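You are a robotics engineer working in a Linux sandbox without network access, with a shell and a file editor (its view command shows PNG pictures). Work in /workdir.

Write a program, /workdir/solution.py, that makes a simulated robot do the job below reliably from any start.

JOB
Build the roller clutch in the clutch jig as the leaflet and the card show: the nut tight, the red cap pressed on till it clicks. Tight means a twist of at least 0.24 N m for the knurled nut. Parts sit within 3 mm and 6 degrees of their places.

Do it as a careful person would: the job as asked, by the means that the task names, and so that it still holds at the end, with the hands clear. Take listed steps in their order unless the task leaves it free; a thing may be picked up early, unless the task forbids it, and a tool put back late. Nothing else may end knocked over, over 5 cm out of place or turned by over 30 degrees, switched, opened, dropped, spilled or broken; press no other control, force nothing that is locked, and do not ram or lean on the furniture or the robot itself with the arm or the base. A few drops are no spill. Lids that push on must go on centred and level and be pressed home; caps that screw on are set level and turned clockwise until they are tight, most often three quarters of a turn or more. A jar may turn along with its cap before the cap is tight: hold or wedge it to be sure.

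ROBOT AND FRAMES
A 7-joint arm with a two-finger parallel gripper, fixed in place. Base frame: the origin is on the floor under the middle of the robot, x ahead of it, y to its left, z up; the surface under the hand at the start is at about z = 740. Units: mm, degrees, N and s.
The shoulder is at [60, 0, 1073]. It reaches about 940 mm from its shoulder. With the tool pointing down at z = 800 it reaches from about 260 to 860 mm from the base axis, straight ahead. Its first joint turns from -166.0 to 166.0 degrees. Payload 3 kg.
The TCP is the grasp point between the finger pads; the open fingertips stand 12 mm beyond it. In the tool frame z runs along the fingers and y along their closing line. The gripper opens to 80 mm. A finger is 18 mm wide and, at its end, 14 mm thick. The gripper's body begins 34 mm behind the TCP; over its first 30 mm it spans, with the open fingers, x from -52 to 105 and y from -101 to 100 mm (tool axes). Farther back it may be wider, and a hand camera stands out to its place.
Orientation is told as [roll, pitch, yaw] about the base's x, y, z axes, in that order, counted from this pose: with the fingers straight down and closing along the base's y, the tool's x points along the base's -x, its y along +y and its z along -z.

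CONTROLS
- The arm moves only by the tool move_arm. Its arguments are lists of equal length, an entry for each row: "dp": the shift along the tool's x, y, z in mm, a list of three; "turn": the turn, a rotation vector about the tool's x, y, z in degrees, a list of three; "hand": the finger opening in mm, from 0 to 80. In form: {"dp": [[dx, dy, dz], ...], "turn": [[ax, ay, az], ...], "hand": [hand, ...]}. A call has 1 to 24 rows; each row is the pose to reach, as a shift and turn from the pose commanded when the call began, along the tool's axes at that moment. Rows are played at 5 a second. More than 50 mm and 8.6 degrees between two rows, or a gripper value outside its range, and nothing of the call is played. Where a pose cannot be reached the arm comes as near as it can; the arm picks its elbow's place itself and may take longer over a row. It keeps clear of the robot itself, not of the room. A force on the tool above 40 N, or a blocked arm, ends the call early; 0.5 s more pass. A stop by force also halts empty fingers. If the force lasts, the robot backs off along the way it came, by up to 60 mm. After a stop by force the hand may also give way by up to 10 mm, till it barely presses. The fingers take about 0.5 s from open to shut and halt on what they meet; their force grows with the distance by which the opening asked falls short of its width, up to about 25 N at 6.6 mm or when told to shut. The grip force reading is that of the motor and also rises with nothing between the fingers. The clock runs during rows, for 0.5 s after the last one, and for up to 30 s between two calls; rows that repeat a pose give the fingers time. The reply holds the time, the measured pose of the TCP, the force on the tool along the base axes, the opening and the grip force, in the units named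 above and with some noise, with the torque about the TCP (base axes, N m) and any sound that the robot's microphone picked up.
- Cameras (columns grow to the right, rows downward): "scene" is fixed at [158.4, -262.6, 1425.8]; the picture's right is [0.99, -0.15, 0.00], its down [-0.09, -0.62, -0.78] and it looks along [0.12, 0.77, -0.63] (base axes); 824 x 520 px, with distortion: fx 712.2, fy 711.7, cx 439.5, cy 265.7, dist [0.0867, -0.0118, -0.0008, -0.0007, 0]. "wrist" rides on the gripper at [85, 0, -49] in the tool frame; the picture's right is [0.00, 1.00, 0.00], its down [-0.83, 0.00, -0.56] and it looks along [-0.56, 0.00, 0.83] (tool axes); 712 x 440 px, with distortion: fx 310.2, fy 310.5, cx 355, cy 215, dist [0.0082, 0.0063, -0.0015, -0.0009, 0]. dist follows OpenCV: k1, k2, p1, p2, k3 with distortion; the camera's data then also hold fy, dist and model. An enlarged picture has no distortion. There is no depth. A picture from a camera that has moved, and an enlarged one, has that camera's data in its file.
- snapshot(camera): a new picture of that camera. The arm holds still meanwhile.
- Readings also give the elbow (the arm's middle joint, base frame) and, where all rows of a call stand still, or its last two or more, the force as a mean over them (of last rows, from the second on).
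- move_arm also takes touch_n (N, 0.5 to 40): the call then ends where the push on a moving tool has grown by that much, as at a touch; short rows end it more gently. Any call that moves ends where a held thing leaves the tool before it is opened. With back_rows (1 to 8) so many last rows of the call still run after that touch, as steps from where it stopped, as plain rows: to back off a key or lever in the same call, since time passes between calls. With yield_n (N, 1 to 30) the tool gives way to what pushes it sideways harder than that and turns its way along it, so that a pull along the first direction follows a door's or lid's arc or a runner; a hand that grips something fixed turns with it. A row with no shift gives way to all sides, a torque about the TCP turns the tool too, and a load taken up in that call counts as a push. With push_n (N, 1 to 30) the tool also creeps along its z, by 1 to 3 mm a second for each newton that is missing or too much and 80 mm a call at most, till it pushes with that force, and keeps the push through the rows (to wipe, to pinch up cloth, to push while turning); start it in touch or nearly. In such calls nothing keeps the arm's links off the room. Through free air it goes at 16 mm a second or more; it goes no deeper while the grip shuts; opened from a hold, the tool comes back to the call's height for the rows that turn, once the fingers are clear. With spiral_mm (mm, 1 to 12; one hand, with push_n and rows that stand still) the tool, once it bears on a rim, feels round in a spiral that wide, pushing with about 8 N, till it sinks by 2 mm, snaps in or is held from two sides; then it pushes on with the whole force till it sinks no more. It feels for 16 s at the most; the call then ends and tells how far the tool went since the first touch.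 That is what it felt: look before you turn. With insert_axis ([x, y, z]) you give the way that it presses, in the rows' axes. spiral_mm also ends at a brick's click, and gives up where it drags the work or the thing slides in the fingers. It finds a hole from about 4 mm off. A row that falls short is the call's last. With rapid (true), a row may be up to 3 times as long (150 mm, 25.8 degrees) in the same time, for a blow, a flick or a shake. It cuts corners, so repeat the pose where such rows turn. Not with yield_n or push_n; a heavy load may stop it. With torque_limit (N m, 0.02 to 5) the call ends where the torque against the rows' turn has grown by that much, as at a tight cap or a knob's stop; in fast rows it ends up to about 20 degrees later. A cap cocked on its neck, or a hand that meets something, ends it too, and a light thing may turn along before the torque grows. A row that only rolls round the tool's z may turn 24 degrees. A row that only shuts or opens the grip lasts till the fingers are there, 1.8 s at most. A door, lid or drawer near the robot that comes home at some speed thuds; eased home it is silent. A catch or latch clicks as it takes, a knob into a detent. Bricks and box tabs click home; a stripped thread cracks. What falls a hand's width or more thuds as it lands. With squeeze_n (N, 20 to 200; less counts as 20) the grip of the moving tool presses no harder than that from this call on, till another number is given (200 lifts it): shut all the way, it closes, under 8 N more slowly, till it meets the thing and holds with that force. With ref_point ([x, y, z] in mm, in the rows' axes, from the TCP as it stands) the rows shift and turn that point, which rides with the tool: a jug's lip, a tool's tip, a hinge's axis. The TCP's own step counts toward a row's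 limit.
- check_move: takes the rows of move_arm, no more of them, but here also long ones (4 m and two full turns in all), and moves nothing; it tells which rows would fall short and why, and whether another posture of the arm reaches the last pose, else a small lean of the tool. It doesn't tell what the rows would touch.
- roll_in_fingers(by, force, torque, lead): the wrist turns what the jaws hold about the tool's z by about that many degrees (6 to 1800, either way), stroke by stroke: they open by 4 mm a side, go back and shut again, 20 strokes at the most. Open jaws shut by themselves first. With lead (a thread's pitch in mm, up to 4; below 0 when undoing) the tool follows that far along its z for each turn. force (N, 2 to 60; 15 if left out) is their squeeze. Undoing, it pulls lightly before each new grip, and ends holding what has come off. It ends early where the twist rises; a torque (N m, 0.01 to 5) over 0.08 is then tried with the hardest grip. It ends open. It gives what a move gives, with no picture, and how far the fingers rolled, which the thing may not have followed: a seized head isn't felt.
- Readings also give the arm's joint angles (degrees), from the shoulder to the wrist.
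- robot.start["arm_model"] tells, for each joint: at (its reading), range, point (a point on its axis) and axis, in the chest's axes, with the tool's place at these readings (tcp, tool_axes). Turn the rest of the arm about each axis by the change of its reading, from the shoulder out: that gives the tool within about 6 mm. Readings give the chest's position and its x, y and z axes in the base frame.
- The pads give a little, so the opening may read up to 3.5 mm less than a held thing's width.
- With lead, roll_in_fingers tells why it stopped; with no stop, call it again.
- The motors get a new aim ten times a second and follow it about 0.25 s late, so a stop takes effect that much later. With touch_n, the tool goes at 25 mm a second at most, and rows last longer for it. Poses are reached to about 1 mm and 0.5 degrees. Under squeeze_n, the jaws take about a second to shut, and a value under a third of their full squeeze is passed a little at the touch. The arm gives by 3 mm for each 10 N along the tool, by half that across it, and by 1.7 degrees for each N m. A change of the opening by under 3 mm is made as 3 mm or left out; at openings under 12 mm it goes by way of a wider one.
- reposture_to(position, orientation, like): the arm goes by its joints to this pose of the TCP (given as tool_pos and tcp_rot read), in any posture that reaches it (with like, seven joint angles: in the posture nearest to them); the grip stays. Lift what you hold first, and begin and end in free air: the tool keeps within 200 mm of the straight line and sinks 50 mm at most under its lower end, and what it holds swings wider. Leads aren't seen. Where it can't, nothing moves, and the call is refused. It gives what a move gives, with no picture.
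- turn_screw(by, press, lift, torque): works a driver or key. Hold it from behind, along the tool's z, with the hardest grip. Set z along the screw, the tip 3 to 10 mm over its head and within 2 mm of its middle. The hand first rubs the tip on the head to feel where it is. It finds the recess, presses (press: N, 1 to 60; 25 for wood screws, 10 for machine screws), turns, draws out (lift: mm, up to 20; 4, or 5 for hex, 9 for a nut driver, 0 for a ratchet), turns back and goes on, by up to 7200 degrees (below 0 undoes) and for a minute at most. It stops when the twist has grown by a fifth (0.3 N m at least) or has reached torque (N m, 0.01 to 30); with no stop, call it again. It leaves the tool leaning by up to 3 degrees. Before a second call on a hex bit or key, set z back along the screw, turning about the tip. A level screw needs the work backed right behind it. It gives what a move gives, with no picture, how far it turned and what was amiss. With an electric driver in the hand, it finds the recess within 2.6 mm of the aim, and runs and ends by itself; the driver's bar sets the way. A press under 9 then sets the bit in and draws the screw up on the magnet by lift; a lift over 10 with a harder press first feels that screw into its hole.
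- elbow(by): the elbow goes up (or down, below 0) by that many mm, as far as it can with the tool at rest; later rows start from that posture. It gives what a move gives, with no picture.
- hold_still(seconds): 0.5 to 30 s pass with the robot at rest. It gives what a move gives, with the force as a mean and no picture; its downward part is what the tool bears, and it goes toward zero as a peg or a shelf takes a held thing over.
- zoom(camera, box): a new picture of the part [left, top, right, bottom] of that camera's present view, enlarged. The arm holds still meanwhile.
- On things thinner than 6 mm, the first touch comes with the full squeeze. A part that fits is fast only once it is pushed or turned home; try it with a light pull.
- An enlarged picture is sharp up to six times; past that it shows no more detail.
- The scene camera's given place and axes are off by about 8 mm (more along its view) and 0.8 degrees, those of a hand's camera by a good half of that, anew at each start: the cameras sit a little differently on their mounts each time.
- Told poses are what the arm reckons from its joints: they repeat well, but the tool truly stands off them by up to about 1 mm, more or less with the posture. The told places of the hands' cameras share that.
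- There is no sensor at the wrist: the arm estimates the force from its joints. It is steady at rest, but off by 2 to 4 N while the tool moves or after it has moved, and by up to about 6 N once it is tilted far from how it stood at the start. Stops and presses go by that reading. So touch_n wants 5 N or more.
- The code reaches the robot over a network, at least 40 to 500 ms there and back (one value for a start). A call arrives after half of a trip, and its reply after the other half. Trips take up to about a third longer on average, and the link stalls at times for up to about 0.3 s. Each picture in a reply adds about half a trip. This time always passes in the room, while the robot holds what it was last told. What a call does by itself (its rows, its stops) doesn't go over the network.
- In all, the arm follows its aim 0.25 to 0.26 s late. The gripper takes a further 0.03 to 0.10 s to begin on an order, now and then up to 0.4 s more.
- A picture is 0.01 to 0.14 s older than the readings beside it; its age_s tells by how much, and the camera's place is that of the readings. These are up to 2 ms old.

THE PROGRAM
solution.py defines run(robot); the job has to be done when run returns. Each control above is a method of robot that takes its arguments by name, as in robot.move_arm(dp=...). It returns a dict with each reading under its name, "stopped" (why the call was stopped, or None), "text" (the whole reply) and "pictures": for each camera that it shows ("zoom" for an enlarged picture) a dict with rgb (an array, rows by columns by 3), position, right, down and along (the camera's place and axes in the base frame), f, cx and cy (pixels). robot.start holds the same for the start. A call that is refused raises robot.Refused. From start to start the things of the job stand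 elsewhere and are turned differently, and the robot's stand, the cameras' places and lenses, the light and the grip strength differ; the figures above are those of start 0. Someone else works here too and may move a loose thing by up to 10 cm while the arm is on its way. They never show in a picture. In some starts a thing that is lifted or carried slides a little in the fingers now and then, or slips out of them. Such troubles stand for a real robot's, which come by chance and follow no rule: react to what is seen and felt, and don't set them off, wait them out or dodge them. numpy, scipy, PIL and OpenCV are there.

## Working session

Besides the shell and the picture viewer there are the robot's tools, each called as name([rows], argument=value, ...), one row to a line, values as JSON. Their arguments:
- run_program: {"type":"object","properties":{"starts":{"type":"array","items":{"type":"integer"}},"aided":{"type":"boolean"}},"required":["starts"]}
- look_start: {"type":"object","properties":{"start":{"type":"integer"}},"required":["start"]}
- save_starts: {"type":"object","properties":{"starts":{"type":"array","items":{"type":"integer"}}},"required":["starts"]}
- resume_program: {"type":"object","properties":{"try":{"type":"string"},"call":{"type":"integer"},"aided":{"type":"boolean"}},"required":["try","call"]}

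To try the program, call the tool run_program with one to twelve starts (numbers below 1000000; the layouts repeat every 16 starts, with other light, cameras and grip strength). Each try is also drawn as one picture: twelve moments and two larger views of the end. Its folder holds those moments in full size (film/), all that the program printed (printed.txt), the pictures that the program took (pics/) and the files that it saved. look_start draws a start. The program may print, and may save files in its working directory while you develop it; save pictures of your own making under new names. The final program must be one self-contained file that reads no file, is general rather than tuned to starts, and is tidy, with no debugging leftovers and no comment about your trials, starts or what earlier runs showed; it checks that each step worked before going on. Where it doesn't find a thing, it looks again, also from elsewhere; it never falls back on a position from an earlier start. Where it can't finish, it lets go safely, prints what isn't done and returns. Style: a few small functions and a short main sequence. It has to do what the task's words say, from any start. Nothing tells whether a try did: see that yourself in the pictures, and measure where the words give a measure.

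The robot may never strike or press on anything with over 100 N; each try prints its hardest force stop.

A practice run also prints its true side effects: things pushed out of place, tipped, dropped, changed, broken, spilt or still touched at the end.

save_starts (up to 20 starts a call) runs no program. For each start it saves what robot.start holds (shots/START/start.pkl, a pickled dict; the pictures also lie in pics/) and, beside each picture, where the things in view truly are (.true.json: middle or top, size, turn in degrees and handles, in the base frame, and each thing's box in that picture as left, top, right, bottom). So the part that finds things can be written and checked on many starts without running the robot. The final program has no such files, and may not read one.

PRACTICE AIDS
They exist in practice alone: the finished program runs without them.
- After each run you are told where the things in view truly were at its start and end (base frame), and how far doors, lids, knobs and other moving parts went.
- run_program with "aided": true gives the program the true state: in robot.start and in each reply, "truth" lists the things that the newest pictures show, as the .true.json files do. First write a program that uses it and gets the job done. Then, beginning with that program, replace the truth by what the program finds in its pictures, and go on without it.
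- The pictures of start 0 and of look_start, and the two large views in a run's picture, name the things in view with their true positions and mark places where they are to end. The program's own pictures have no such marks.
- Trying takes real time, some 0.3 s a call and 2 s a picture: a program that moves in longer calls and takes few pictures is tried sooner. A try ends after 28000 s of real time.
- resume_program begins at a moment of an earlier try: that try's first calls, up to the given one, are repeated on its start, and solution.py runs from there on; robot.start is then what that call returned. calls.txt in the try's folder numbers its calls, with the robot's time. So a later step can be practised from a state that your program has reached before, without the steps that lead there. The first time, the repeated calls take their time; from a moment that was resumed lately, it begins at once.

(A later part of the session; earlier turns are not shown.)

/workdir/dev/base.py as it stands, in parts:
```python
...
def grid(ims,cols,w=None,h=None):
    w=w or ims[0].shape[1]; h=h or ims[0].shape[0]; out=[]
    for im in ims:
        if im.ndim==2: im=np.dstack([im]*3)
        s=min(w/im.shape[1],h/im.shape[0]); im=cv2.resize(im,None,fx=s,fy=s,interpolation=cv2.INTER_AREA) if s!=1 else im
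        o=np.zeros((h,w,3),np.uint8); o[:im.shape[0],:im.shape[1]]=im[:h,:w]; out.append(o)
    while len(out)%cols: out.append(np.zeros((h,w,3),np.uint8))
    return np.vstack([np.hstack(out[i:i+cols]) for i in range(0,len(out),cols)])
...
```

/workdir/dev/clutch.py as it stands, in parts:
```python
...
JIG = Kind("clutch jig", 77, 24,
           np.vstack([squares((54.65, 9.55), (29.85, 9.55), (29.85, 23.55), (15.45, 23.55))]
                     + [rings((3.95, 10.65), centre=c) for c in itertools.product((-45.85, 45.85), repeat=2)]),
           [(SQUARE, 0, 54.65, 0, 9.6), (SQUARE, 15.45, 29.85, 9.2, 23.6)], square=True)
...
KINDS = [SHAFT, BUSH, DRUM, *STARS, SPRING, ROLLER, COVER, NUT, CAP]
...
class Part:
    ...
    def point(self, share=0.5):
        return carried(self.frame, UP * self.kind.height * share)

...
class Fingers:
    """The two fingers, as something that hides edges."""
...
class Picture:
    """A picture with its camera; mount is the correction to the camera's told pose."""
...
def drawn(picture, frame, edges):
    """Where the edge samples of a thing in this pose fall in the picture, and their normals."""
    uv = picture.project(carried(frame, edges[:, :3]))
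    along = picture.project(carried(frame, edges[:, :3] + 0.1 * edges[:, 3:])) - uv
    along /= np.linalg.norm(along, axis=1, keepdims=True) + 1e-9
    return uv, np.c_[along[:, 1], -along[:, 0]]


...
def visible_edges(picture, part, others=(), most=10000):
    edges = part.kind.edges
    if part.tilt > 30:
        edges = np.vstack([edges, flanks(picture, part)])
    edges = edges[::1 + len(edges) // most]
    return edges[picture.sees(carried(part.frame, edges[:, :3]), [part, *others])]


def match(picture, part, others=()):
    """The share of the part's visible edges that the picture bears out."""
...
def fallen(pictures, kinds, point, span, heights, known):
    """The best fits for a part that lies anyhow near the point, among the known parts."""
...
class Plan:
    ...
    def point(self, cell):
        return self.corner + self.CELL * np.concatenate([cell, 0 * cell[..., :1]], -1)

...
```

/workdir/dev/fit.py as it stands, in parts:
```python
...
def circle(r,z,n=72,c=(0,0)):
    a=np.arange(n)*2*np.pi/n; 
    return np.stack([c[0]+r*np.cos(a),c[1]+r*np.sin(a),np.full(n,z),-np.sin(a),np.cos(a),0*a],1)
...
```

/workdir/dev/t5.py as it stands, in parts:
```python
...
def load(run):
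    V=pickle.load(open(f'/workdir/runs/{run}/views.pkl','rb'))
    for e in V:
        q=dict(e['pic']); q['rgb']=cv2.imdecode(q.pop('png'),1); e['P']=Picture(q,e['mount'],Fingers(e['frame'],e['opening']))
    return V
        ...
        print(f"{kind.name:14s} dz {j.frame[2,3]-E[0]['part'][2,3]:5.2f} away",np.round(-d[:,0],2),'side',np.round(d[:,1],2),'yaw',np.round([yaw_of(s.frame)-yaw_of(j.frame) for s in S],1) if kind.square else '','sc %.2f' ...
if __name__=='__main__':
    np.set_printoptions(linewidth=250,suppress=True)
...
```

```bash
cd /workdir/runs; for s in 10 11; do echo == $s; grep -E "^(CHAOS|LOCATE|SETDOWN|TAKE False|INSPECT False|FALLEN|EVENT Unf|WALL)" 024_start$s/log.txt | sed -E 's/^(FALLEN.*cpu [0-9]+) .*/\1/; s/ypr \[[^]]*\]//' | cut -c1-170; done
```

```text
== 10
CHAOS bronze bush 4
FALLEN bronze bush [183.33 488.77 745.9 ] 26 [0.] cpu 11
LOCATE [182.5 489.7 745.9] tilt 0 s0.89 | T [182.0, 489.0, 744.0] y-21.0 t0 z[740.0, 749.0]
CHAOS clutch drum 3
FALLEN clutch drum [271.33 712.77 756.4 ] 42 [0.] cpu 10
LOCATE [267.9 703.9 756.4] tilt 0 s0.79 | T [268.0, 704.0, 755.0] y12.0 t0 z[740.0, 770.0]
CHAOS cam star 5
FALLEN cam star [219.33 550.77 750.9 ] 36 [0.] cpu 26
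LOCATE [216.7 549.4 750.9] tilt 0 s0.69 | T [217.0, 549.0, 750.0] y174.0 t0 z[740.0, 759.0]
CHAOS rubber spring 2
FALLEN rubber spring [489.33 546.77 747.4 ] 18 [0.] cpu 8
LOCATE [485.9 547.5 746.9] tilt 90 s0.59 | T [486.0, 547.0, 746.0] y-123.0 t90 z[739.0, 753.0]
SETDOWN [357.03 265.47 745.91]
FALLEN rubber spring [355.33 266.77 747.4 ] 18 [0.] cpu 7
LOCATE [357.  265.4 747.4] tilt 89 s0.55 | T [357.0, 265.0, 746.0] y-138.0 t90 z[739.0, 753.0]
SETDOWN [147.39 505.14 751.51]
FALLEN rubber spring [149.33 508.77 747.4 ] 18 [0.] cpu 8
LOCATE [147.4 508.2 751.4] tilt 0 s0.77 | T [147.0, 507.0, 750.0] y90.0 t0 z[740.0, 760.0]
CHAOS rubber spring 2
FALLEN rubber spring [413.33 496.77 761.4 ] 18 [-14.  14.] cpu 10
LOCATE
FALLEN rubber spring [431.33 416.77 747.4 ] 18 [0.] cpu 10
LOCATE [428.6 419.9 753. ] tilt 5 s0.48 | T [411.0, 497.0, 746.0] y-46.0 t90 z[739.0, 753.0]
SETDOWN [327.2  294.92 752.69]
FALLEN rubber spring [329.33 294.77 747.4 ] 18 [0.] cpu 8
LOCATE [330.9 292.7 754.9] tilt 30 s0.46 | T [325.0, 487.0, 788.0] y75.0 t0 z[778.0, 798.0]
SETDOWN [357.63 295.73 754.34]
FALLEN rubber spring [355.33 292.77 747.4 ] 18 [0.] cpu 7
LOCATE
FALLEN rubber spring [499.33 406.77 747.4 ] 18 [0.] cpu 7
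LOCATE [495.3 400.4 755.1] tilt 31 s0.46 | T [411.0, 497.0, 746.0] y-46.0 t90 z[739.0, 753.0]
SETDOWN [357.62 294.94 759.68]
FALLEN rubber spring [355.33 292.77 747.4 ] 18 [0.] cpu 10
LOCATE
FALLEN rubber spring [371.33 310.77 747.4 ] 18 [0.] cpu 7
LOCATE [369.9 309.4 752.3] tilt 8 s0.43 | T [325.0, 487.0, 788.0] y75.0 t0 z[778.0, 798.0]
SETDOWN [357.77 295.21 765.86]
FALLEN rubber spring [359.33 296.77 747.4 ] 18 [0.] cpu 7
LOCATE [358.5 295.5 766.3] tilt 0 s0.46 | T [325.0, 487.0, 788.0] y75.0 t0 z[778.0, 798.0]
TAKE False rubber spring [358.49 295.47 756.29]  s0.46 held None
FALLEN rubber spring [359.33 294.77 747.4 ] 18 [0.] cpu 8
LOCATE [358.5 296.1 766.2] tilt 0 s0.46 | T [325.0, 487.0, 788.0] y75.0 t0 z[778.0, 798.0]
TAKE False rubber spring [358.52 296.07 756.23]  s0.46 held None
FALLEN rubber spring [359.33 294.77 747.4 ] 18 [0.] cpu 7
LOCATE [357.9 296.4 766.7] tilt 0 s0.45 | T [325.0, 487.0, 788.0] y75.0 t0 z[778.0, 798.0]
TAKE False rubber spring [357.91 296.43 756.67]  s0.45 held None
FALLEN rubber spring [359.33 296.77 747.4 ] 18 [0.] cpu 8
LOCATE [357.1 296.3 766.9] tilt 7 s0.44 | T [325.0, 487.0, 788.0] y75.0 t0 z[778.0, 798.0]
SETDOWN [358.16 295.37 766.8 ]
FALLEN rubber spring [359.33 296.77 747.4 ] 18 [0.] cpu 8
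LOCATE [360.6 293.9 768.6] tilt 34 s0.44 | T [325.0, 487.0, 788.0] y75.0 t0 z[778.0, 798.0]
SETDOWN [297.28 294.69 754.1 ]
FALLEN rubber spring [293.33 292.77 747.4 ] 18 [0.] cpu 8
LOCATE
FALLEN rubber spring [355.33 292.77 747.4 ] 18 [0.] cpu 8
LOCATE
FALLEN rubber spring [417.33 502.77 761.4 ] 18 [-14.  14.] cpu 7
LOCATE
FALLEN rubber spring [297.28 294.69 747.4 ] 55 [0.] cpu 9
LOCATE
FALLEN rubber spring [337.75 514.59 789.4 ] 65 [-42. -14.  14.  42.] cpu 15
LOCATE
FALLEN rubber spring [291.33 288.77 747.4 ] 18 [0.] cpu 8
LOCATE
FALLEN rubber spring [353.33 286.77 747.4 ] 18 [0.] cpu 8
LOCATE
FALLEN rubber spring [417.33 500.77 761.4 ] 18 [-14.  14.] cpu 7
LOCATE
FALLEN rubber spring [289.33 292.77 747.4 ] 18 [0.] cpu 8
LOCATE
FALLEN rubber spring [353.33 292.77 747.4 ] 18 [0.] cpu 8
LOCATE
FALLEN rubber spring [415.33 498.77 761.4 ] 18 [-14.  14.] cpu 8
LOCATE
FALLEN rubber spring [351.33 294.77 747.4 ] 18 [0.] cpu 7
LOCATE
FALLEN rubber spring [415.33 500.77 761.4 ] 18 [-14.  14.] cpu 8
LOCATE
FALLEN rubber spring [357.33 286.77 747.4 ] 18 [0.] cpu 8
LOCATE
FALLEN rubber spring [293.33 290.77 747.4 ] 18 [0.] cpu 7
LOCATE
FALLEN rubber spring [355.33 290.77 747.4 ] 18 [0.] cpu 8
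LOCATE
FALLEN rubber spring [419.33 502.77 747.4 ] 18 [0.] cpu 9
LOCATE
FALLEN rubber spring [291.33 292.77 747.4 ] 18 [0.] cpu 9
LOCATE
FALLEN rubber spring [353.33 292.77 747.4 ] 18 [0.] cpu 9
LOCATE
FALLEN rubber spring [417.33 502.77 761.4 ] 18 [-14.  14.] cpu 10
LOCATE
FALLEN rubber spring [289.33 296.77 747.4 ] 18 [0.] cpu 9
LOCATE
FALLEN rubber spring [351.33 294.77 747.4 ] 18 [0.] cpu 10
LOCATE
FALLEN rubber spring [417.33 504.77 747.4 ] 18 [0.] cpu 8
LOCATE [410.4 497.6 746.7] tilt 89 s0.49 | T [411.0, 497.0, 746.0] y-46.0 t90 z[739.0, 753.0]
EVENT Unfinished a place is out of reach
WALL 2096 {'move_arm': 980, 'snapshot': 46, 'zoom': 323, 'check_move': 295}
== 11
CHAOS clutch drum 6
FALLEN clutch drum [252.17 641.54 755.63] 42 [0.] cpu 12
LOCATE [257.1 630.3 761.1] tilt 7 s0.79 | T [257.0, 630.0, 761.0] y51.0 t8 z[739.0, 782.0]
SETDOWN [322.36 389.29 756.01]
FALLEN clutch drum [326.17 391.54 755.63] 42 [0.] cpu 11
LOCATE [323.  389.1 755.6] tilt 0 s0.78 | T [323.0, 389.0, 755.0] y-27.0 t0 z[740.0, 770.0]
CHAOS cam star 4
FALLEN cam star [236.17 443.54 750.13] 36 [0.] cpu 26
LOCATE [233.2 444.9 750.1] tilt 0 s0.62 | T [233.0, 445.0, 750.0] y134.0 t0 z[740.0, 759.0]
CHAOS rubber spring 6
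FALLEN rubber spring [234.17 487.54 746.63] 18 [0.] cpu 8
LOCATE
FALLEN rubber spring [231.3  556.7  760.63] 55 [-14.  14.] cpu 8
LOCATE
FALLEN rubber spring [302.37 549.47 788.63] 65 [-42. -14.  14.  42.] cpu 10
LOCATE
FALLEN rubber spring [232.17 491.54 746.63] 18 [0.] cpu 8
LOCATE
FALLEN rubber spring [232.17 489.54 746.63] 18 [0.] cpu 9
LOCATE
FALLEN rubber spring [228.17 491.54 746.63] 18 [0.] cpu 8
LOCATE
FALLEN rubber spring [374.17 637.54 746.63] 18 [0.] cpu 9
LOCATE [384.1 620.7 753.7] tilt 31 s0.45 | T [311.0, 636.0, 750.0] y-143.0 t0 z[740.0, 760.0]
SETDOWN [322.16 389.66 753.09]
FALLEN rubber spring [324.17 391.54 746.63] 18 [0.] cpu 10
LOCATE
FALLEN rubber spring [232.17 489.54 746.63] 18 [0.] cpu 9
LOCATE
FALLEN rubber spring [322.16 389.66 746.63] 55 [0.] cpu 7
LOCATE
FALLEN rubber spring [302.37 549.47 788.63] 65 [-42. -14.  14.  42.] cpu 14
LOCATE
FALLEN rubber spring [328.17 391.54 746.63] 18 [0.] cpu 10
LOCATE
FALLEN rubber spring [232.17 491.54 746.63] 18 [0.] cpu 7
LOCATE [232.5 491.5 746.5] tilt 89 s0.51 | T [233.0, 491.0, 746.0] y20.0 t90 z[738.0, 754.0]
EVENT Unfinished a place is out of reach
WALL 1008 {'move_arm': 468, 'snapshot': 26, 'zoom': 194, 'check_move': 103}
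```

```bash
cd /workdir/runs; grep -E "^(CHAOS|LOCATE .|SETDOWN|TAKE False|INSPECT False|EVENT Unf|WALL)" 024_start13/log.txt | sed -E 's/ypr \[[^]]*\]//' | cut -c1-150; cd ../dev; cat > t8.py <<'E'
import pickle,sys,glob,time
from clutch import *
import clutch as C, base
from mech import show
np.set_printoptions(linewidth=200,suppress=True,precision=1)
ALL=[JIG,*KINDS]
def P(v):
    q=dict(v['pic']); q['rgb']=cv2.imdecode(q.pop('png'),1); return Picture(q,v['mount'],Fingers(v['frame'],v['opening']))
def parts(l): return [Part(ALL[k],f) for k,f in l]
def cases(pat,what='fallen'):
    for f in sorted(glob.glob(f'/workdir/runs/{pat}/cases.pkl')):
        for c in pickle.load(open(f,'rb')):
            if c['what']==what: c['id']=f.split('/')[-2].replace('_start','s')+f"#{c['n']}"; yield c
def near_truth(c):
    T=[t for t in c['truth'] if 'centre' in t and np.hypot(*(np.array(t['centre'][:2])-c['point'][:2]))<c['span']+3 and t['name']==ALL[c['kinds'][0]].name]
    known=parts(c['stack']+c['loose'])
    T=[t for t in T if all(np.linalg.norm(p.point()-t['centre'])>6 for p in known if p.kind.name==t['name'])]
    return T[0] if T else None
def draw(pic,ps,w=400):
    im=pic.rgb.copy()
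    for p in ps:
        for u in drawn(pic,p.frame,visible_edges(pic,p))[0]: cv2.circle(im,(int(round(u[0]*8)),int(round(u[1]*8))),10,(255,0,255),-1,cv2.LINE_AA,3)
    return cv2.resize(im[...,::-1],(w,int(w*440/712)),interpolation=cv2.INTER_AREA)
if __name__=='__main__':
    for c in cases('024*'):
        t=near_truth(c); print(c['id'],ALL[c['kinds'][0]].name[-6:],int(c['span']),t and (t['tilt']),end=' | ')
E
python3 t8.py; rm -f log.txt
```

```text
CHAOS bronze bush 3
LOCATE [ 78.4 587.5 745.6] tilt 0 s0.80 | T [78.0, 588.0, 744.0] y40.0 t0 z[740.0, 749.0]
CHAOS clutch drum 5
LOCATE [183.7 642.7 756.1] tilt 0 s0.80 | T [183.0, 643.0, 755.0] y-98.0 t0 z[740.0, 770.0]
CHAOS cam star 7
LOCATE [307.1 682.  750.6] tilt 0 s0.62 | T [307.0, 682.0, 750.0] y67.0 t0 z[740.0, 759.0]
CHAOS rubber spring 7
LOCATE [291.  567.4 806. ] tilt 60 s0.64 | T [291.0, 567.0, 805.0] y-173.0 t59 z[793.0, 817.0]
SETDOWN [257.4  334.75 750.79]
LOCATE [257.6 333.9 751.1] tilt 0 s0.72 | T [257.0, 334.0, 750.0] y89.0 t0 z[740.0, 760.0]
CHAOS rubber spring 5
LOCATE [180.4 486.1 746.6] tilt 86 s0.51 | T [180.0, 486.0, 746.0] y172.0 t90 z[738.0, 754.0]
SETDOWN [256.78 394.59 749.38]
LOCATE [258.4 397.3 746.7] tilt 82 s0.44 | T [258.0, 397.0, 746.0] y155.0 t90 z[738.0, 754.0]
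SETDOWN [286.05 424.65 751.03]
LOCATE [282.5 416.2 746.6] tilt 89 s0.44 | T [282.0, 417.0, 746.0] y151.0 t90 z[738.0, 754.0]
SETDOWN [257.23 335.11 750.89]
LOCATE [259.2 337.7 751.1] tilt 0 s0.72 | T [259.0, 338.0, 750.0] y93.0 t180 z[740.0, 760.0]
CHAOS rubber spring 3
LOCATE [353.1 504.5 746.7] tilt 90 s0.60 | T [352.0, 504.0, 746.0] y121.0 t90 z[738.0, 754.0]
SETDOWN [257.31 334.5  746.7 ]
LOCATE [258.1 334.5 747.2] tilt 90 s0.56 | T [258.0, 335.0, 746.0] y59.0 t90 z[738.0, 754.0]
SETDOWN [287.55 425.08 751.43]
LOCATE [288.6 426.8 751.1] tilt 0 s0.74 | T [288.0, 427.0, 750.0] y118.0 t0 z[740.0, 760.0]
CHAOS rubber spring 4
LOCATE [173.6 513.8 746.6] tilt 90 s0.51 | T [173.0, 514.0, 746.0] y6.0 t90 z[738.0, 754.0]
SETDOWN [257.68 334.23 751.65]
LOCATE [259.2 336.7 751.1] tilt 0 s0.70 | T [259.0, 337.0, 750.0] y-87.0 t0 z[740.0, 760.0]
LOCATE [208.4 589.1 763.9] tilt 81 s0.42 | T [143.0, 557.0, 750.0] y-178.0 t0 z[740.0, 760.0]
TAKE False steel roller [217.88 586.2  762.36]  s0.42 held None
LOCATE [462.2 590.4 751.1] tilt 0 s0.77 | T [462.0, 591.0, 750.0] y-96.0 t0 z[740.0, 760.0]
LOCATE [461.9 590.2 751.1] tilt 0 s0.76 | T [462.0, 591.0, 750.0] y-96.0 t0 z[740.0, 760.0]
LOCATE [143.8 556.8 751.1] tilt 0 s0.81 | T [143.0, 557.0, 750.0] y-178.0 t0 z[740.0, 760.0]
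LOCATE [462.  590.3 751.1] tilt 0 s0.74 | T [462.0, 591.0, 750.0] y-96.0 t0 z[740.0, 760.0]
LOCATE [462.  590.3 751.1] tilt 0 s0.83 | T [462.0, 591.0, 750.0] y-96.0 t0 z[740.0, 760.0]
LOCATE [462.2 590.4 751.1] tilt 0 s0.79 | T [462.0, 591.0, 750.0] y-96.0 t0 z[740.0, 760.0]
LOCATE [462.1 590.4 751.1] tilt 0 s0.83 | T [462.0, 591.0, 750.0] y-96.0 t0 z[740.0, 760.0]
CHAOS steel roller 3
LOCATE [408.3 593.8 751.1] tilt 0 s0.83 | T [408.0, 594.0, 750.0] y-84.0 t0 z[740.0, 760.0]
LOCATE [228.7 661.7 747.6] tilt 90 s0.62 | T [228.0, 662.0, 747.0] y103.0 t90 z[737.0, 757.0]
EVENT Unfinished a place is out of reach
WALL 2612 {'move_arm': 1222, 'snapshot': 60, 'zoom': 414, 'check_move': 338}
024s10#85 e bush 25 0 | 024s10#134 h drum 41 0 | 024s10#178 m star 35 0 | 024s10#257 spring 18 90 | 024s10#280 spring 18 90 | 024s10#308 spring 18 0 | 024s10#350 spring 18 90 | 024s10#361 spring 18 None | 024s10#384 spring 18 None | 024s10#407 spring 18 None | 024s10#418 spring 18 None | 024s10#440 spring 18 None | 024s10#451 spring 18 None | 024s10#474 spring 18 None | 024s10#490 spring 18 None | 024s10#505 spring 18 None | 024s10#520 spring 18 None | 024s10#544 spring 18 None | 024s10#567 spring 18 None | 024s10#578 spring 18 None | 024s10#588 spring 18 90 | 024s10#599 spring 55 None | 024s10#610 spring 65 None | 024s10#628 spring 18 None | 024s10#639 spring 18 None | 024s10#649 spring 18 90 | 024s10#663 spring 18 None | 024s10#673 spring 18 None | 024s10#684 spring 18 90 | 024s10#698 spring 18 None | 024s10#709 spring 18 90 | 024s10#727 spring 18 None | 024s10#748 spring 18 None | 024s10#758 spring 18 None | 024s10#768 spring 18 90 | 024s10#781 spring 18 None | 024s10#792 spring 18 None | 024s10#803 spring 18 90 | 024s10#816 spring 18 None | 024s10#827 spring 18 None | 024s10#838 spring 18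 90 | 024s11#109 h drum 41 8 | 024s11#133 h drum 41 0 | 024s11#175 m star 35 0 | 024s11#238 spring 18 90 | 024s11#248 spring 55 None | 024s11#259 spring 65 None | 024s11#276 spring 18 90 | 024s11#289 spring 18 90 | 024s11#303 spring 18 90 | 024s11#314 spring 18 None | 024s11#340 spring 18 None | 024s11#350 spring 18 90 | 024s11#360 spring 55 None | 024s11#371 spring 65 None | 024s11#387 spring 18 None | 024s11#397 spring 18 90 | 024s13#91 e bush 25 0 | 024s13#137 h drum 41 0 | 024s13#183 m star 35 None | 024s13#194 m star 35 0 | 024s13#240 spring 18 None | 024s13#250 spring 55 59 | 024s13#273 spring 18 0 | 024s13#317 spring 18 90 | 024s13#330 spring 18 None | 024s13#341 spring 55 90 | 024s13#364 spring 18 90 | 024s13#376 spring 18 None | 024s13#387 spring 55 90 | 024s13#410 spring 18 90 | 024s13#422 spring 18 None | 024s13#432 spring 55 90 | 024s13#454 spring 18 180 | 024s13#495 spring 18 90 | 024s13#518 spring 18 90 | 024s13#543 spring 18 0 | 024s13#587 spring 18 90 | 024s13#599 spring 18 None | 024s13#610 spring 55 None | 024s13#621 spring 65 None | 024s13#635 spring 18 90 | 024s13#648 spring 18 None | 024s13#662 spring 18 90 | 024s13#685 spring 18 0 | 024s13#718 roller 18 90 | 024s13#728 roller 55 None | 024s13#738 roller 65 None | 024s13#764 roller 18 90 | 024s13#775 roller 55 None | 024s13#786 roller 65 None | 024s13#803 roller 18 90 | 024s13#819 roller 18 0 | 024s13#835 roller 18 90 | 024s13#845 roller 18 0 | 024s13#863 roller 18 90 | 024s13#879 roller 18 90 | 024s13#894 roller 18 0 | 024s13#908 roller 18 0 | 024s13#923 roller 18 0 | 024s13#940 roller 18 90 | 024s13#957 roller 18 90 | 024s13#970 roller 18 90 | 024s13#984 roller 18 0 | 024s13#1003 roller 18 90 | 024s13#1013 roller 18 0 | 024s13#1032 roller 18 90 | 024s13#1059 roller 18 0 | 024s13#1071 roller 18 90 |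 
```

```bash
cd /workdir/dev; cat > t9.py <<'E'
from t8 import *
ids=sys.argv[1:]; ims=[]
for c in cases('024*'):
    if c['id'] in ids:
        pics=[P(v) for v in c['views']]; known=parts(c['stack']+c['loose']); t=near_truth(c)
        r=fallen(pics,[ALL[k] for k in c['kinds']],c['point'],c['span'],c['heights'],known); r.sort(key=lambda p:-p.score)
        print(c['id'],t and (t['centre'],t['tilt']),[(p.point(),round(p.tilt),round(p.score,2)) for p in r[:3]],[round(match(q,r[0],known),2) for q in pics])
        ims+=[draw(q,r[:1],520) for q in pics]
cv2.imwrite('/workdir/pics/a.png',base.grid(ims,3))
E
python3 t9.py '024s10#280' '024s10#384' '024s11#238' '024s13#718' '024s13#341'; rm -f log.txt
```

```text
024s10#280 ([357.0, 265.0, 746.0], 90) [(array([357. , 265.4, 747.4]), 89, np.float64(0.55)), (array([357. , 265.4, 747.3]), 90, np.float64(0.55)), (array([357. , 265.4, 747.3]), 90, np.float64(0.54))] [0.44, 0.65, 0.21]
024s10#384 None [(array([330.9, 292.7, 754.9]), 30, np.float64(0.46)), (array([327.9, 294. , 752.8]), 6, np.float64(0.46)), (array([328.1, 293.7, 752.8]), 7, np.float64(0.45))] [0.33, 0.59, 0.24]
024s11#238 ([233.0, 491.0, 746.0], 90) [(array([232.6, 491.6, 745.1]), 55, np.float64(0.29)), (array([234.2, 486.6, 739.8]), 21, np.float64(0.28)), (array([233.6, 486.4, 740.1]), 23, np.float64(0.27))] [0.36, 0.22, 0.09]
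024s13#341 ([180.0, 486.0, 746.0], 90) [(array([253.8, 533.6, 741.4]), 9, np.float64(0.51)), (array([253.7, 533.8, 741.4]), 7, np.float64(0.51)), (array([180.4, 486.1, 746.6]), 86, np.float64(0.51))] [0.46, 0.56, 0.37]
024s13#718 ([228.0, 662.0, 747.0], 90) [(array([228.2, 660.7, 742.7]), 41, np.float64(0.36)), (array([228.2, 660.7, 742.6]), 40, np.float64(0.36)), (array([229.6, 660.9, 745.8]), 32, np.float64(0.31))] [0.29, 0.44, 0.14]
```

View /workdir/pics/a.png

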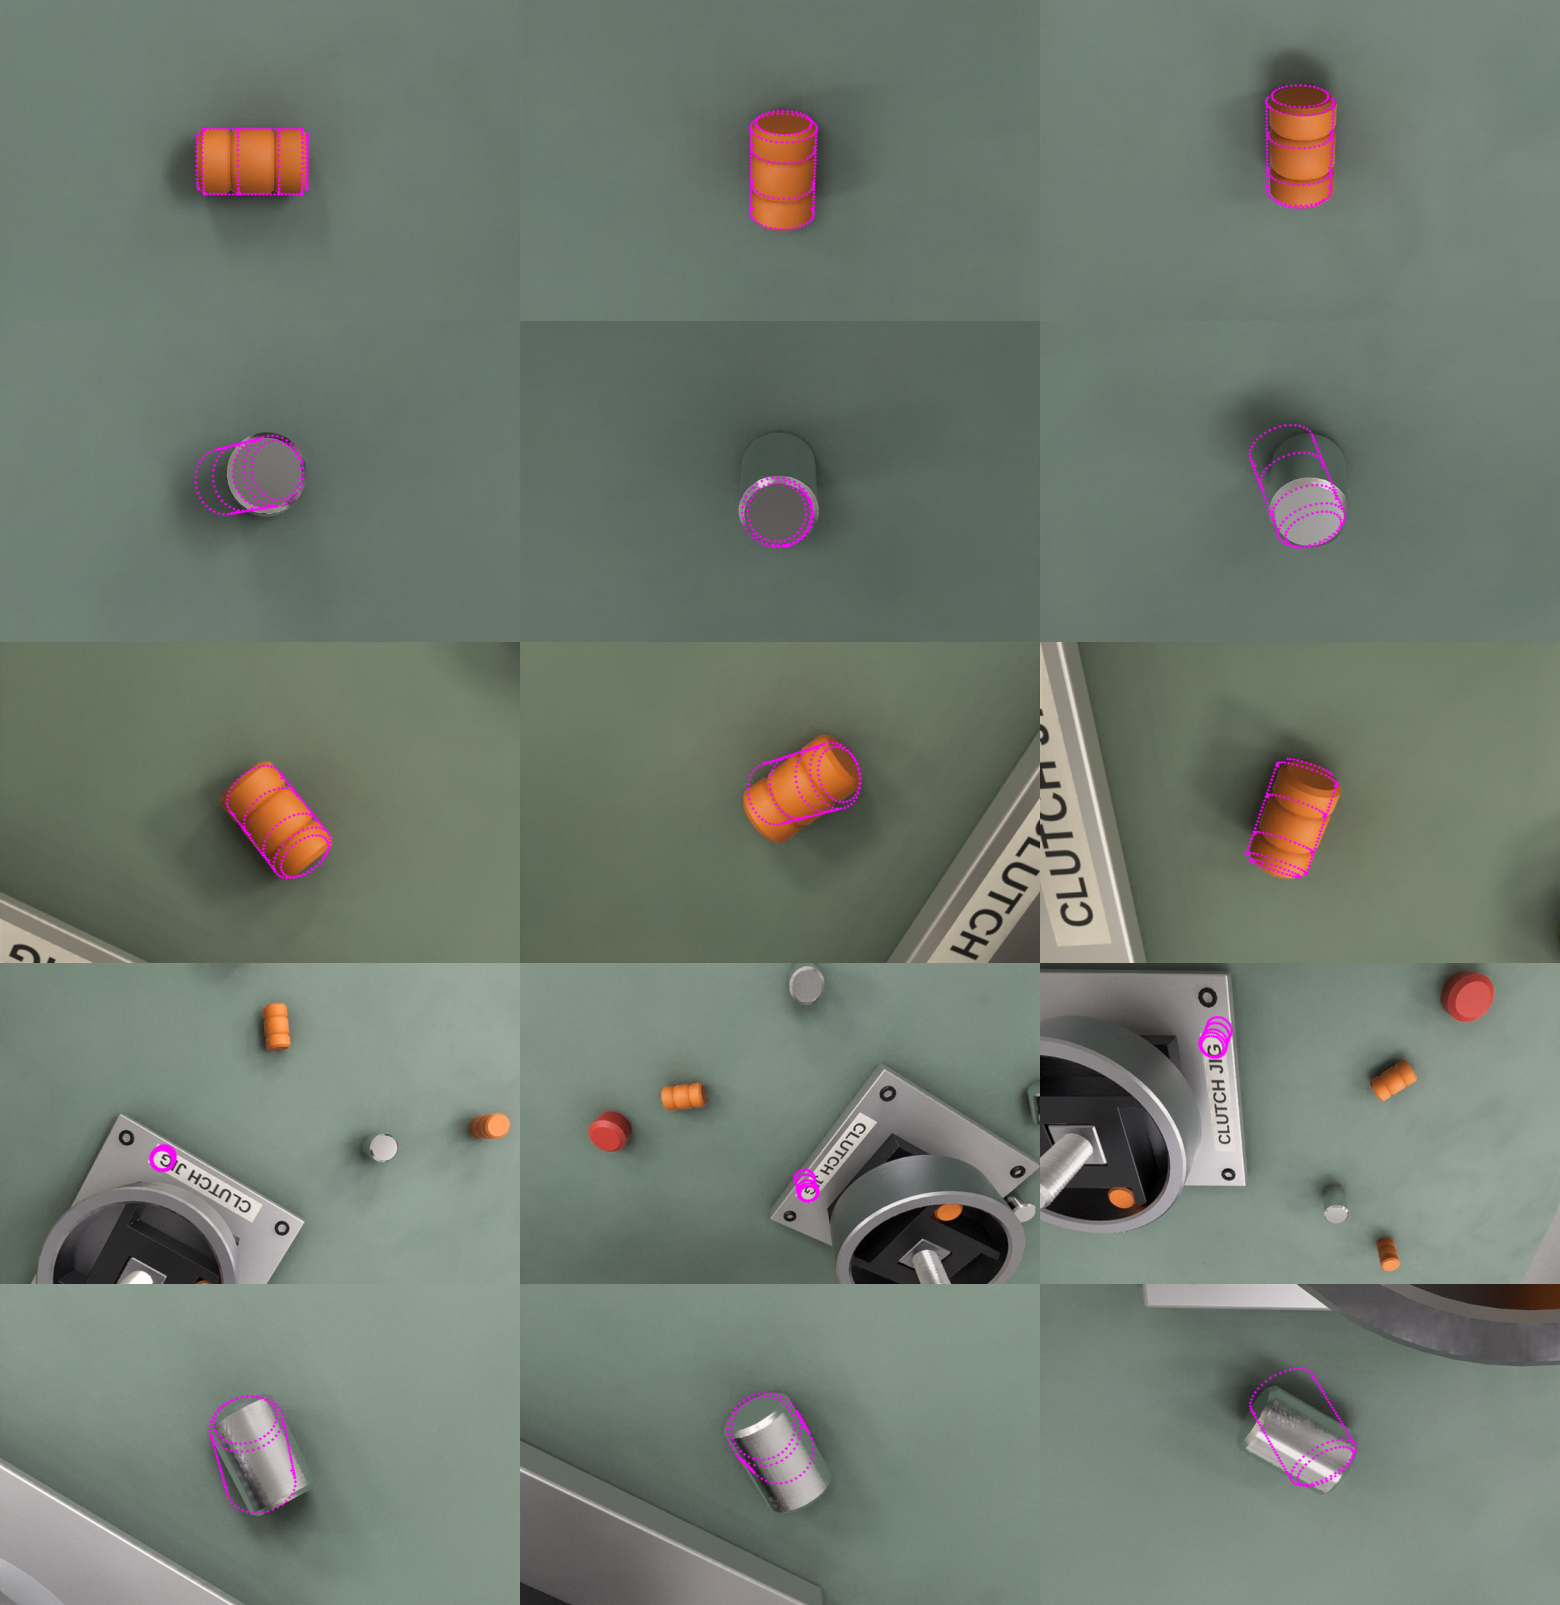

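```bash
cd /workdir/runs; for s in 10 11 13; do echo == $s; grep -B4 "EVENT Unfinished" 024_start$s/log.txt | cut -c1-420; done; grep -v measure 024_start13/log.txt | sed -n '/^LOCATE \[180.4/,/^SETDOWN/p' | cut -c1-250;  grep -c check_move 024_start13/log.txt; grep check_move 024_start13/log.txt | grep -v "every row" | head -3 | cut -c1-500
```

```text
== 10
  #837 t1659.3 move_a {'n': 7, 'd': [-0.0, 0.0, 0.0], 'h': 80.0} -> [417.7, 504.8, 862.7] [-0.1, -0.1, 114.6] F [0.0, -0.1, 0.1] Tz -0.03 op 80.0 0.1 j3 141.5  {'mean force': [-0.14, -0.02, 0.35]}
  #838 zoom {'camera': 'wrist', 'box': [270, 123, 440, 228]} 
FALLEN rubber spring [417.33 504.77 747.4 ] 18 [0.] cpu 8 [(np.float64(0.3), 34, 0), (np.float64(0.26), 52, 0), (np.float64(0.25), 7, 0), (np.float64(0.3), 35, 0), (np.float64(0.31), 48, 0), (np.float64(0.49), 89, 1), (np.float64(0.24), 5, 0), (np.float64(0.31), 34, 0), (np.float64(0.23), 6, 0), (np.float64(0.31), 31, 0), (np.float64(0.24), 7, 0), (np.float64(0.31), 35, 0)]
LOCATE [410.4 497.6 746.7] tilt 89 s0.49 | T [411.0, 497.0, 746.0] y-46.0 t90 z[739.0, 753.0]
EVENT Unfinished a place is out of reach
== 11
  #396 t735.3 move_a {'n': 7, 'd': [-0.0, -0.0, 0.0], 'h': 80.0} -> [232.2, 491.9, 862.0] [0.1, 0.1, 160.7] F [2.9, 0.2, 0.8] Tz -0.02 op 80.0 0.1 j3 131.2  {'mean force': [2.47, 0.4, 0.86]}
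  #397 zoom {'camera': 'wrist', 'box': [271, 128, 428, 225]} 
FALLEN rubber spring [232.17 491.54 746.63] 18 [0.] cpu 7 [(np.float64(0.21), 25, 0), (np.float64(0.18), 30, 0), (np.float64(0.3), 51, 0), (np.float64(0.18), 6, 0), (np.float64(0.31), 44, 0), (np.float64(0.51), 89, 1), (np.float64(0.29), 48, 0), (np.float64(0.29), 48, 0), (np.float64(0.18), 7, 0), (np.float64(0.18), 5, 0), (np.float64(0.27), 28, 0), (np.float64(0.2), 22, 0)]
LOCATE [232.5 491.5 746.5] tilt 89 s0.51 | T [233.0, 491.0, 746.0] y20.0 t90 z[738.0, 754.0]
EVENT Unfinished a place is out of reach
== 13
  #1070 t2196.3 move_a {'n': 7, 'd': [0.0, 0.0, 0.0], 'h': 80.0} -> [224.6, 663.2, 863.1] [-0.1, 0.1, 166.0] F [0.2, 2.2, 0.5] Tz 0.12 op 80.0 0.0 j3 134.7  {'mean force': [0.15, 1.91, 0.45]}
  #1071 zoom {'camera': 'wrist', 'box': [272, 124, 439, 227]} 
FALLEN steel roller [224.97 662.65 748.15] 19 [0.] cpu 9 [(np.float64(0.34), 42, 1), (np.float64(0.39), 37, 0), (np.float64(0.28), 38, 0), (np.float64(0.62), 90, 1), (np.float64(0.3), 37, 0), (np.float64(0.28), 40, 0), (np.float64(0.2), 85, 1), (np.float64(0.19), 81, 1), (np.float64(0.29), 89, 1), (np.float64(0.25), 86, 1), (np.float64(0.29), 87, 1), (np.float64(0.19), 22, 0)]
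LOCATE [228.7 661.7 747.6] tilt 90 s0.62 | T [228.0, 662.0, 747.0] y103.0 t90 z[737.0, 757.0]
EVENT Unfinished a place is out of reach
LOCATE [180.4 486.1 746.6] tilt 86 s0.51 | T [180.0, 486.0, 746.0] y172.0 t90 z[738.0, 754.0]
  #342 check_move {'n': 9, 'd': [14.4, 40.5, 121.1], 'h': 80.0} every row is in reach
EASIEST [181.27 491.99 755.06] twist 6 lean 0 room [  5.64 280.53 299.69] strain 0.1 cost 66
  #343 t651.1 move_a {'n': 12, 'd': [14.4, 40.5, 46.1], 'h': 80.0} -> [181.3, 491.7, 829.6] [0.1, -0.2, 81.8] F [0.2, 0.2, 2.1] Tz 0.15 op 79.8 0.1 j3 53.5  
  #344 t652.4 move_a {'n': 3, 'd': [-0.0, -0.0, 57.0], 'h': 24.0} -> [181.0, 491.9, 772.7] [0.0, 0.0, 81.7] F [0.0, 0.3, 0.3] Tz 0.07 op 24.4 0.0 j3 44.5  
  #345 t653.9 move_a {'n': 3, 'd': [-0.0, -0.0, 18.0], 'h': 24.0, 'touch_n': 8} -> [181.9, 491.8, 755.2] [0.0, 0.0, 81.6] F [0.9, 1.1, 2.4] Tz 0.11 op 24.4 0.1 j3 41.8  
  #346 t655.2 move_a {'n': 2, 'd': [0.0, -0.0, 0.0], 'h': 0.0} -> [181.2, 491.6, 754.8] [0.0, 0.0, 81.6] F [0.6, 1.0, 1.7] Tz 0.08 op 10.6 22.4 j3 41.8  {'mean force': [0.61, 0.99, 1.7]}
TAKE True rubber spring [178.97 476.19 745.95] ypr [126.07  84.46  44.23] s0.51 held rubber spring [15.57 -0.    8.85] ypr [ 135.64  -84.46 -135.77] s0.00
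  #347 check_move {'n': 9, 'd': [83.7, -89.5, -5.3], 'h': 0.0} every row is in reach
EASIEST [257.77 396.26 760.33] twist 0 lean -24 room [ 16.25 217.62 234.31] strain 0.0 cost 188.5
  #348 t659.4 move_a {'n': 12, 'd': [83.7, -89.5, -25.3], 'h': 0.0} -> [257.7, 396.4, 780.5] [0.1, -23.9, 63.3] F [-0.5, -1.2, 0.8] Tz 0.06 op 10.6 22.2 j3 39.3  
  #349 t662.3 move_a {'n': 11, 'd': [8.6, -0.0, 19.2], 'h': 0.0, 'touch_n': 6} -> [257.6, 396.2, 759.1] [0.1, -23.9, 63.3] F [0.3, -0.7, 1.5] Tz 0.12 op 10.6 22.5 j3 44.1  
  #350 t663.6 move_a {'n': 2, 'd': [0.0, 0.0, 0.0], 'h': 24.0} -> [257.5, 396.2, 759.1] [0.1, -23.9, 63.3] F [0.3, -0.7, 1.6] Tz 0.13 op 24.6 0.1 j3 44.1  {'mean force': [0.3, -0.71, 1.56]}
  #351 t665.6 move_a {'n': 6, 'd': [-30.5, 0.0, -68.5], 'h': 24.0} -> [257.5, 397.0, 833.9] [0.2, -23.8, 63.3] F [0.4, -0.9, 0.9] Tz -0.09 op 24.6 0.1 j3 46.4  
SETDOWN [256.78 394.59 749.38]
240
  #87 check_move {'n': 9, 'd': [0.0, -0.0, 0.0], 'h': 80.0} would fall short: row 8, 9 (row 8: the arm would meet the robot's body; short by 0.0 mm and 120.0 degrees; another posture of the arm reaches the last pose)
  #163 check_move {'n': 9, 'd': [-108.2, 167.1, -115.8], 'h': 0.0} would fall short: row 8, 9 (row 8: joint 2, 7 at its end (1 is at the shoulder); short by 8.0 mm and 92.0 degrees; another posture of the arm reaches the last pose)
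  #179 check_move {'n': 9, 'd': [0.0, -0.0, 0.0], 'h': 80.0} would fall short: row 8, 9 (row 8: joint 7 at its end (1 is at the shoulder); short by 0.0 mm and 116.0 degrees; another posture of the arm reaches the last pose)
```

```bash
cd /workdir; ls; ls dev; wc -l dev/p?_*.py dev/watch.py
```

```text
dev
dev_bak1
pics
runs
shots
solution.py
start0
__pycache__
base.py
build.sh
cal7.npy
clutch.py
fit.py
g.py
harness.py
mech.py
p1_shapes.py
p2_vision.py
p3_arm.py
p4_bench.py
p5_find_calib.py
p6_bench.py
p7_job.py
t1.py
t2.py
t3.py
t4.py
t5.py
t6.py
t7.py
t8.py
t9.py
watch.py
  237 dev/p1_shapes.py
  273 dev/p2_vision.py
  124 dev/p3_arm.py
   71 dev/p4_bench.py
   62 dev/p5_find_calib.py
  176 dev/p6_bench.py
  300 dev/p7_job.py
  102 dev/watch.py
 1345 total
```

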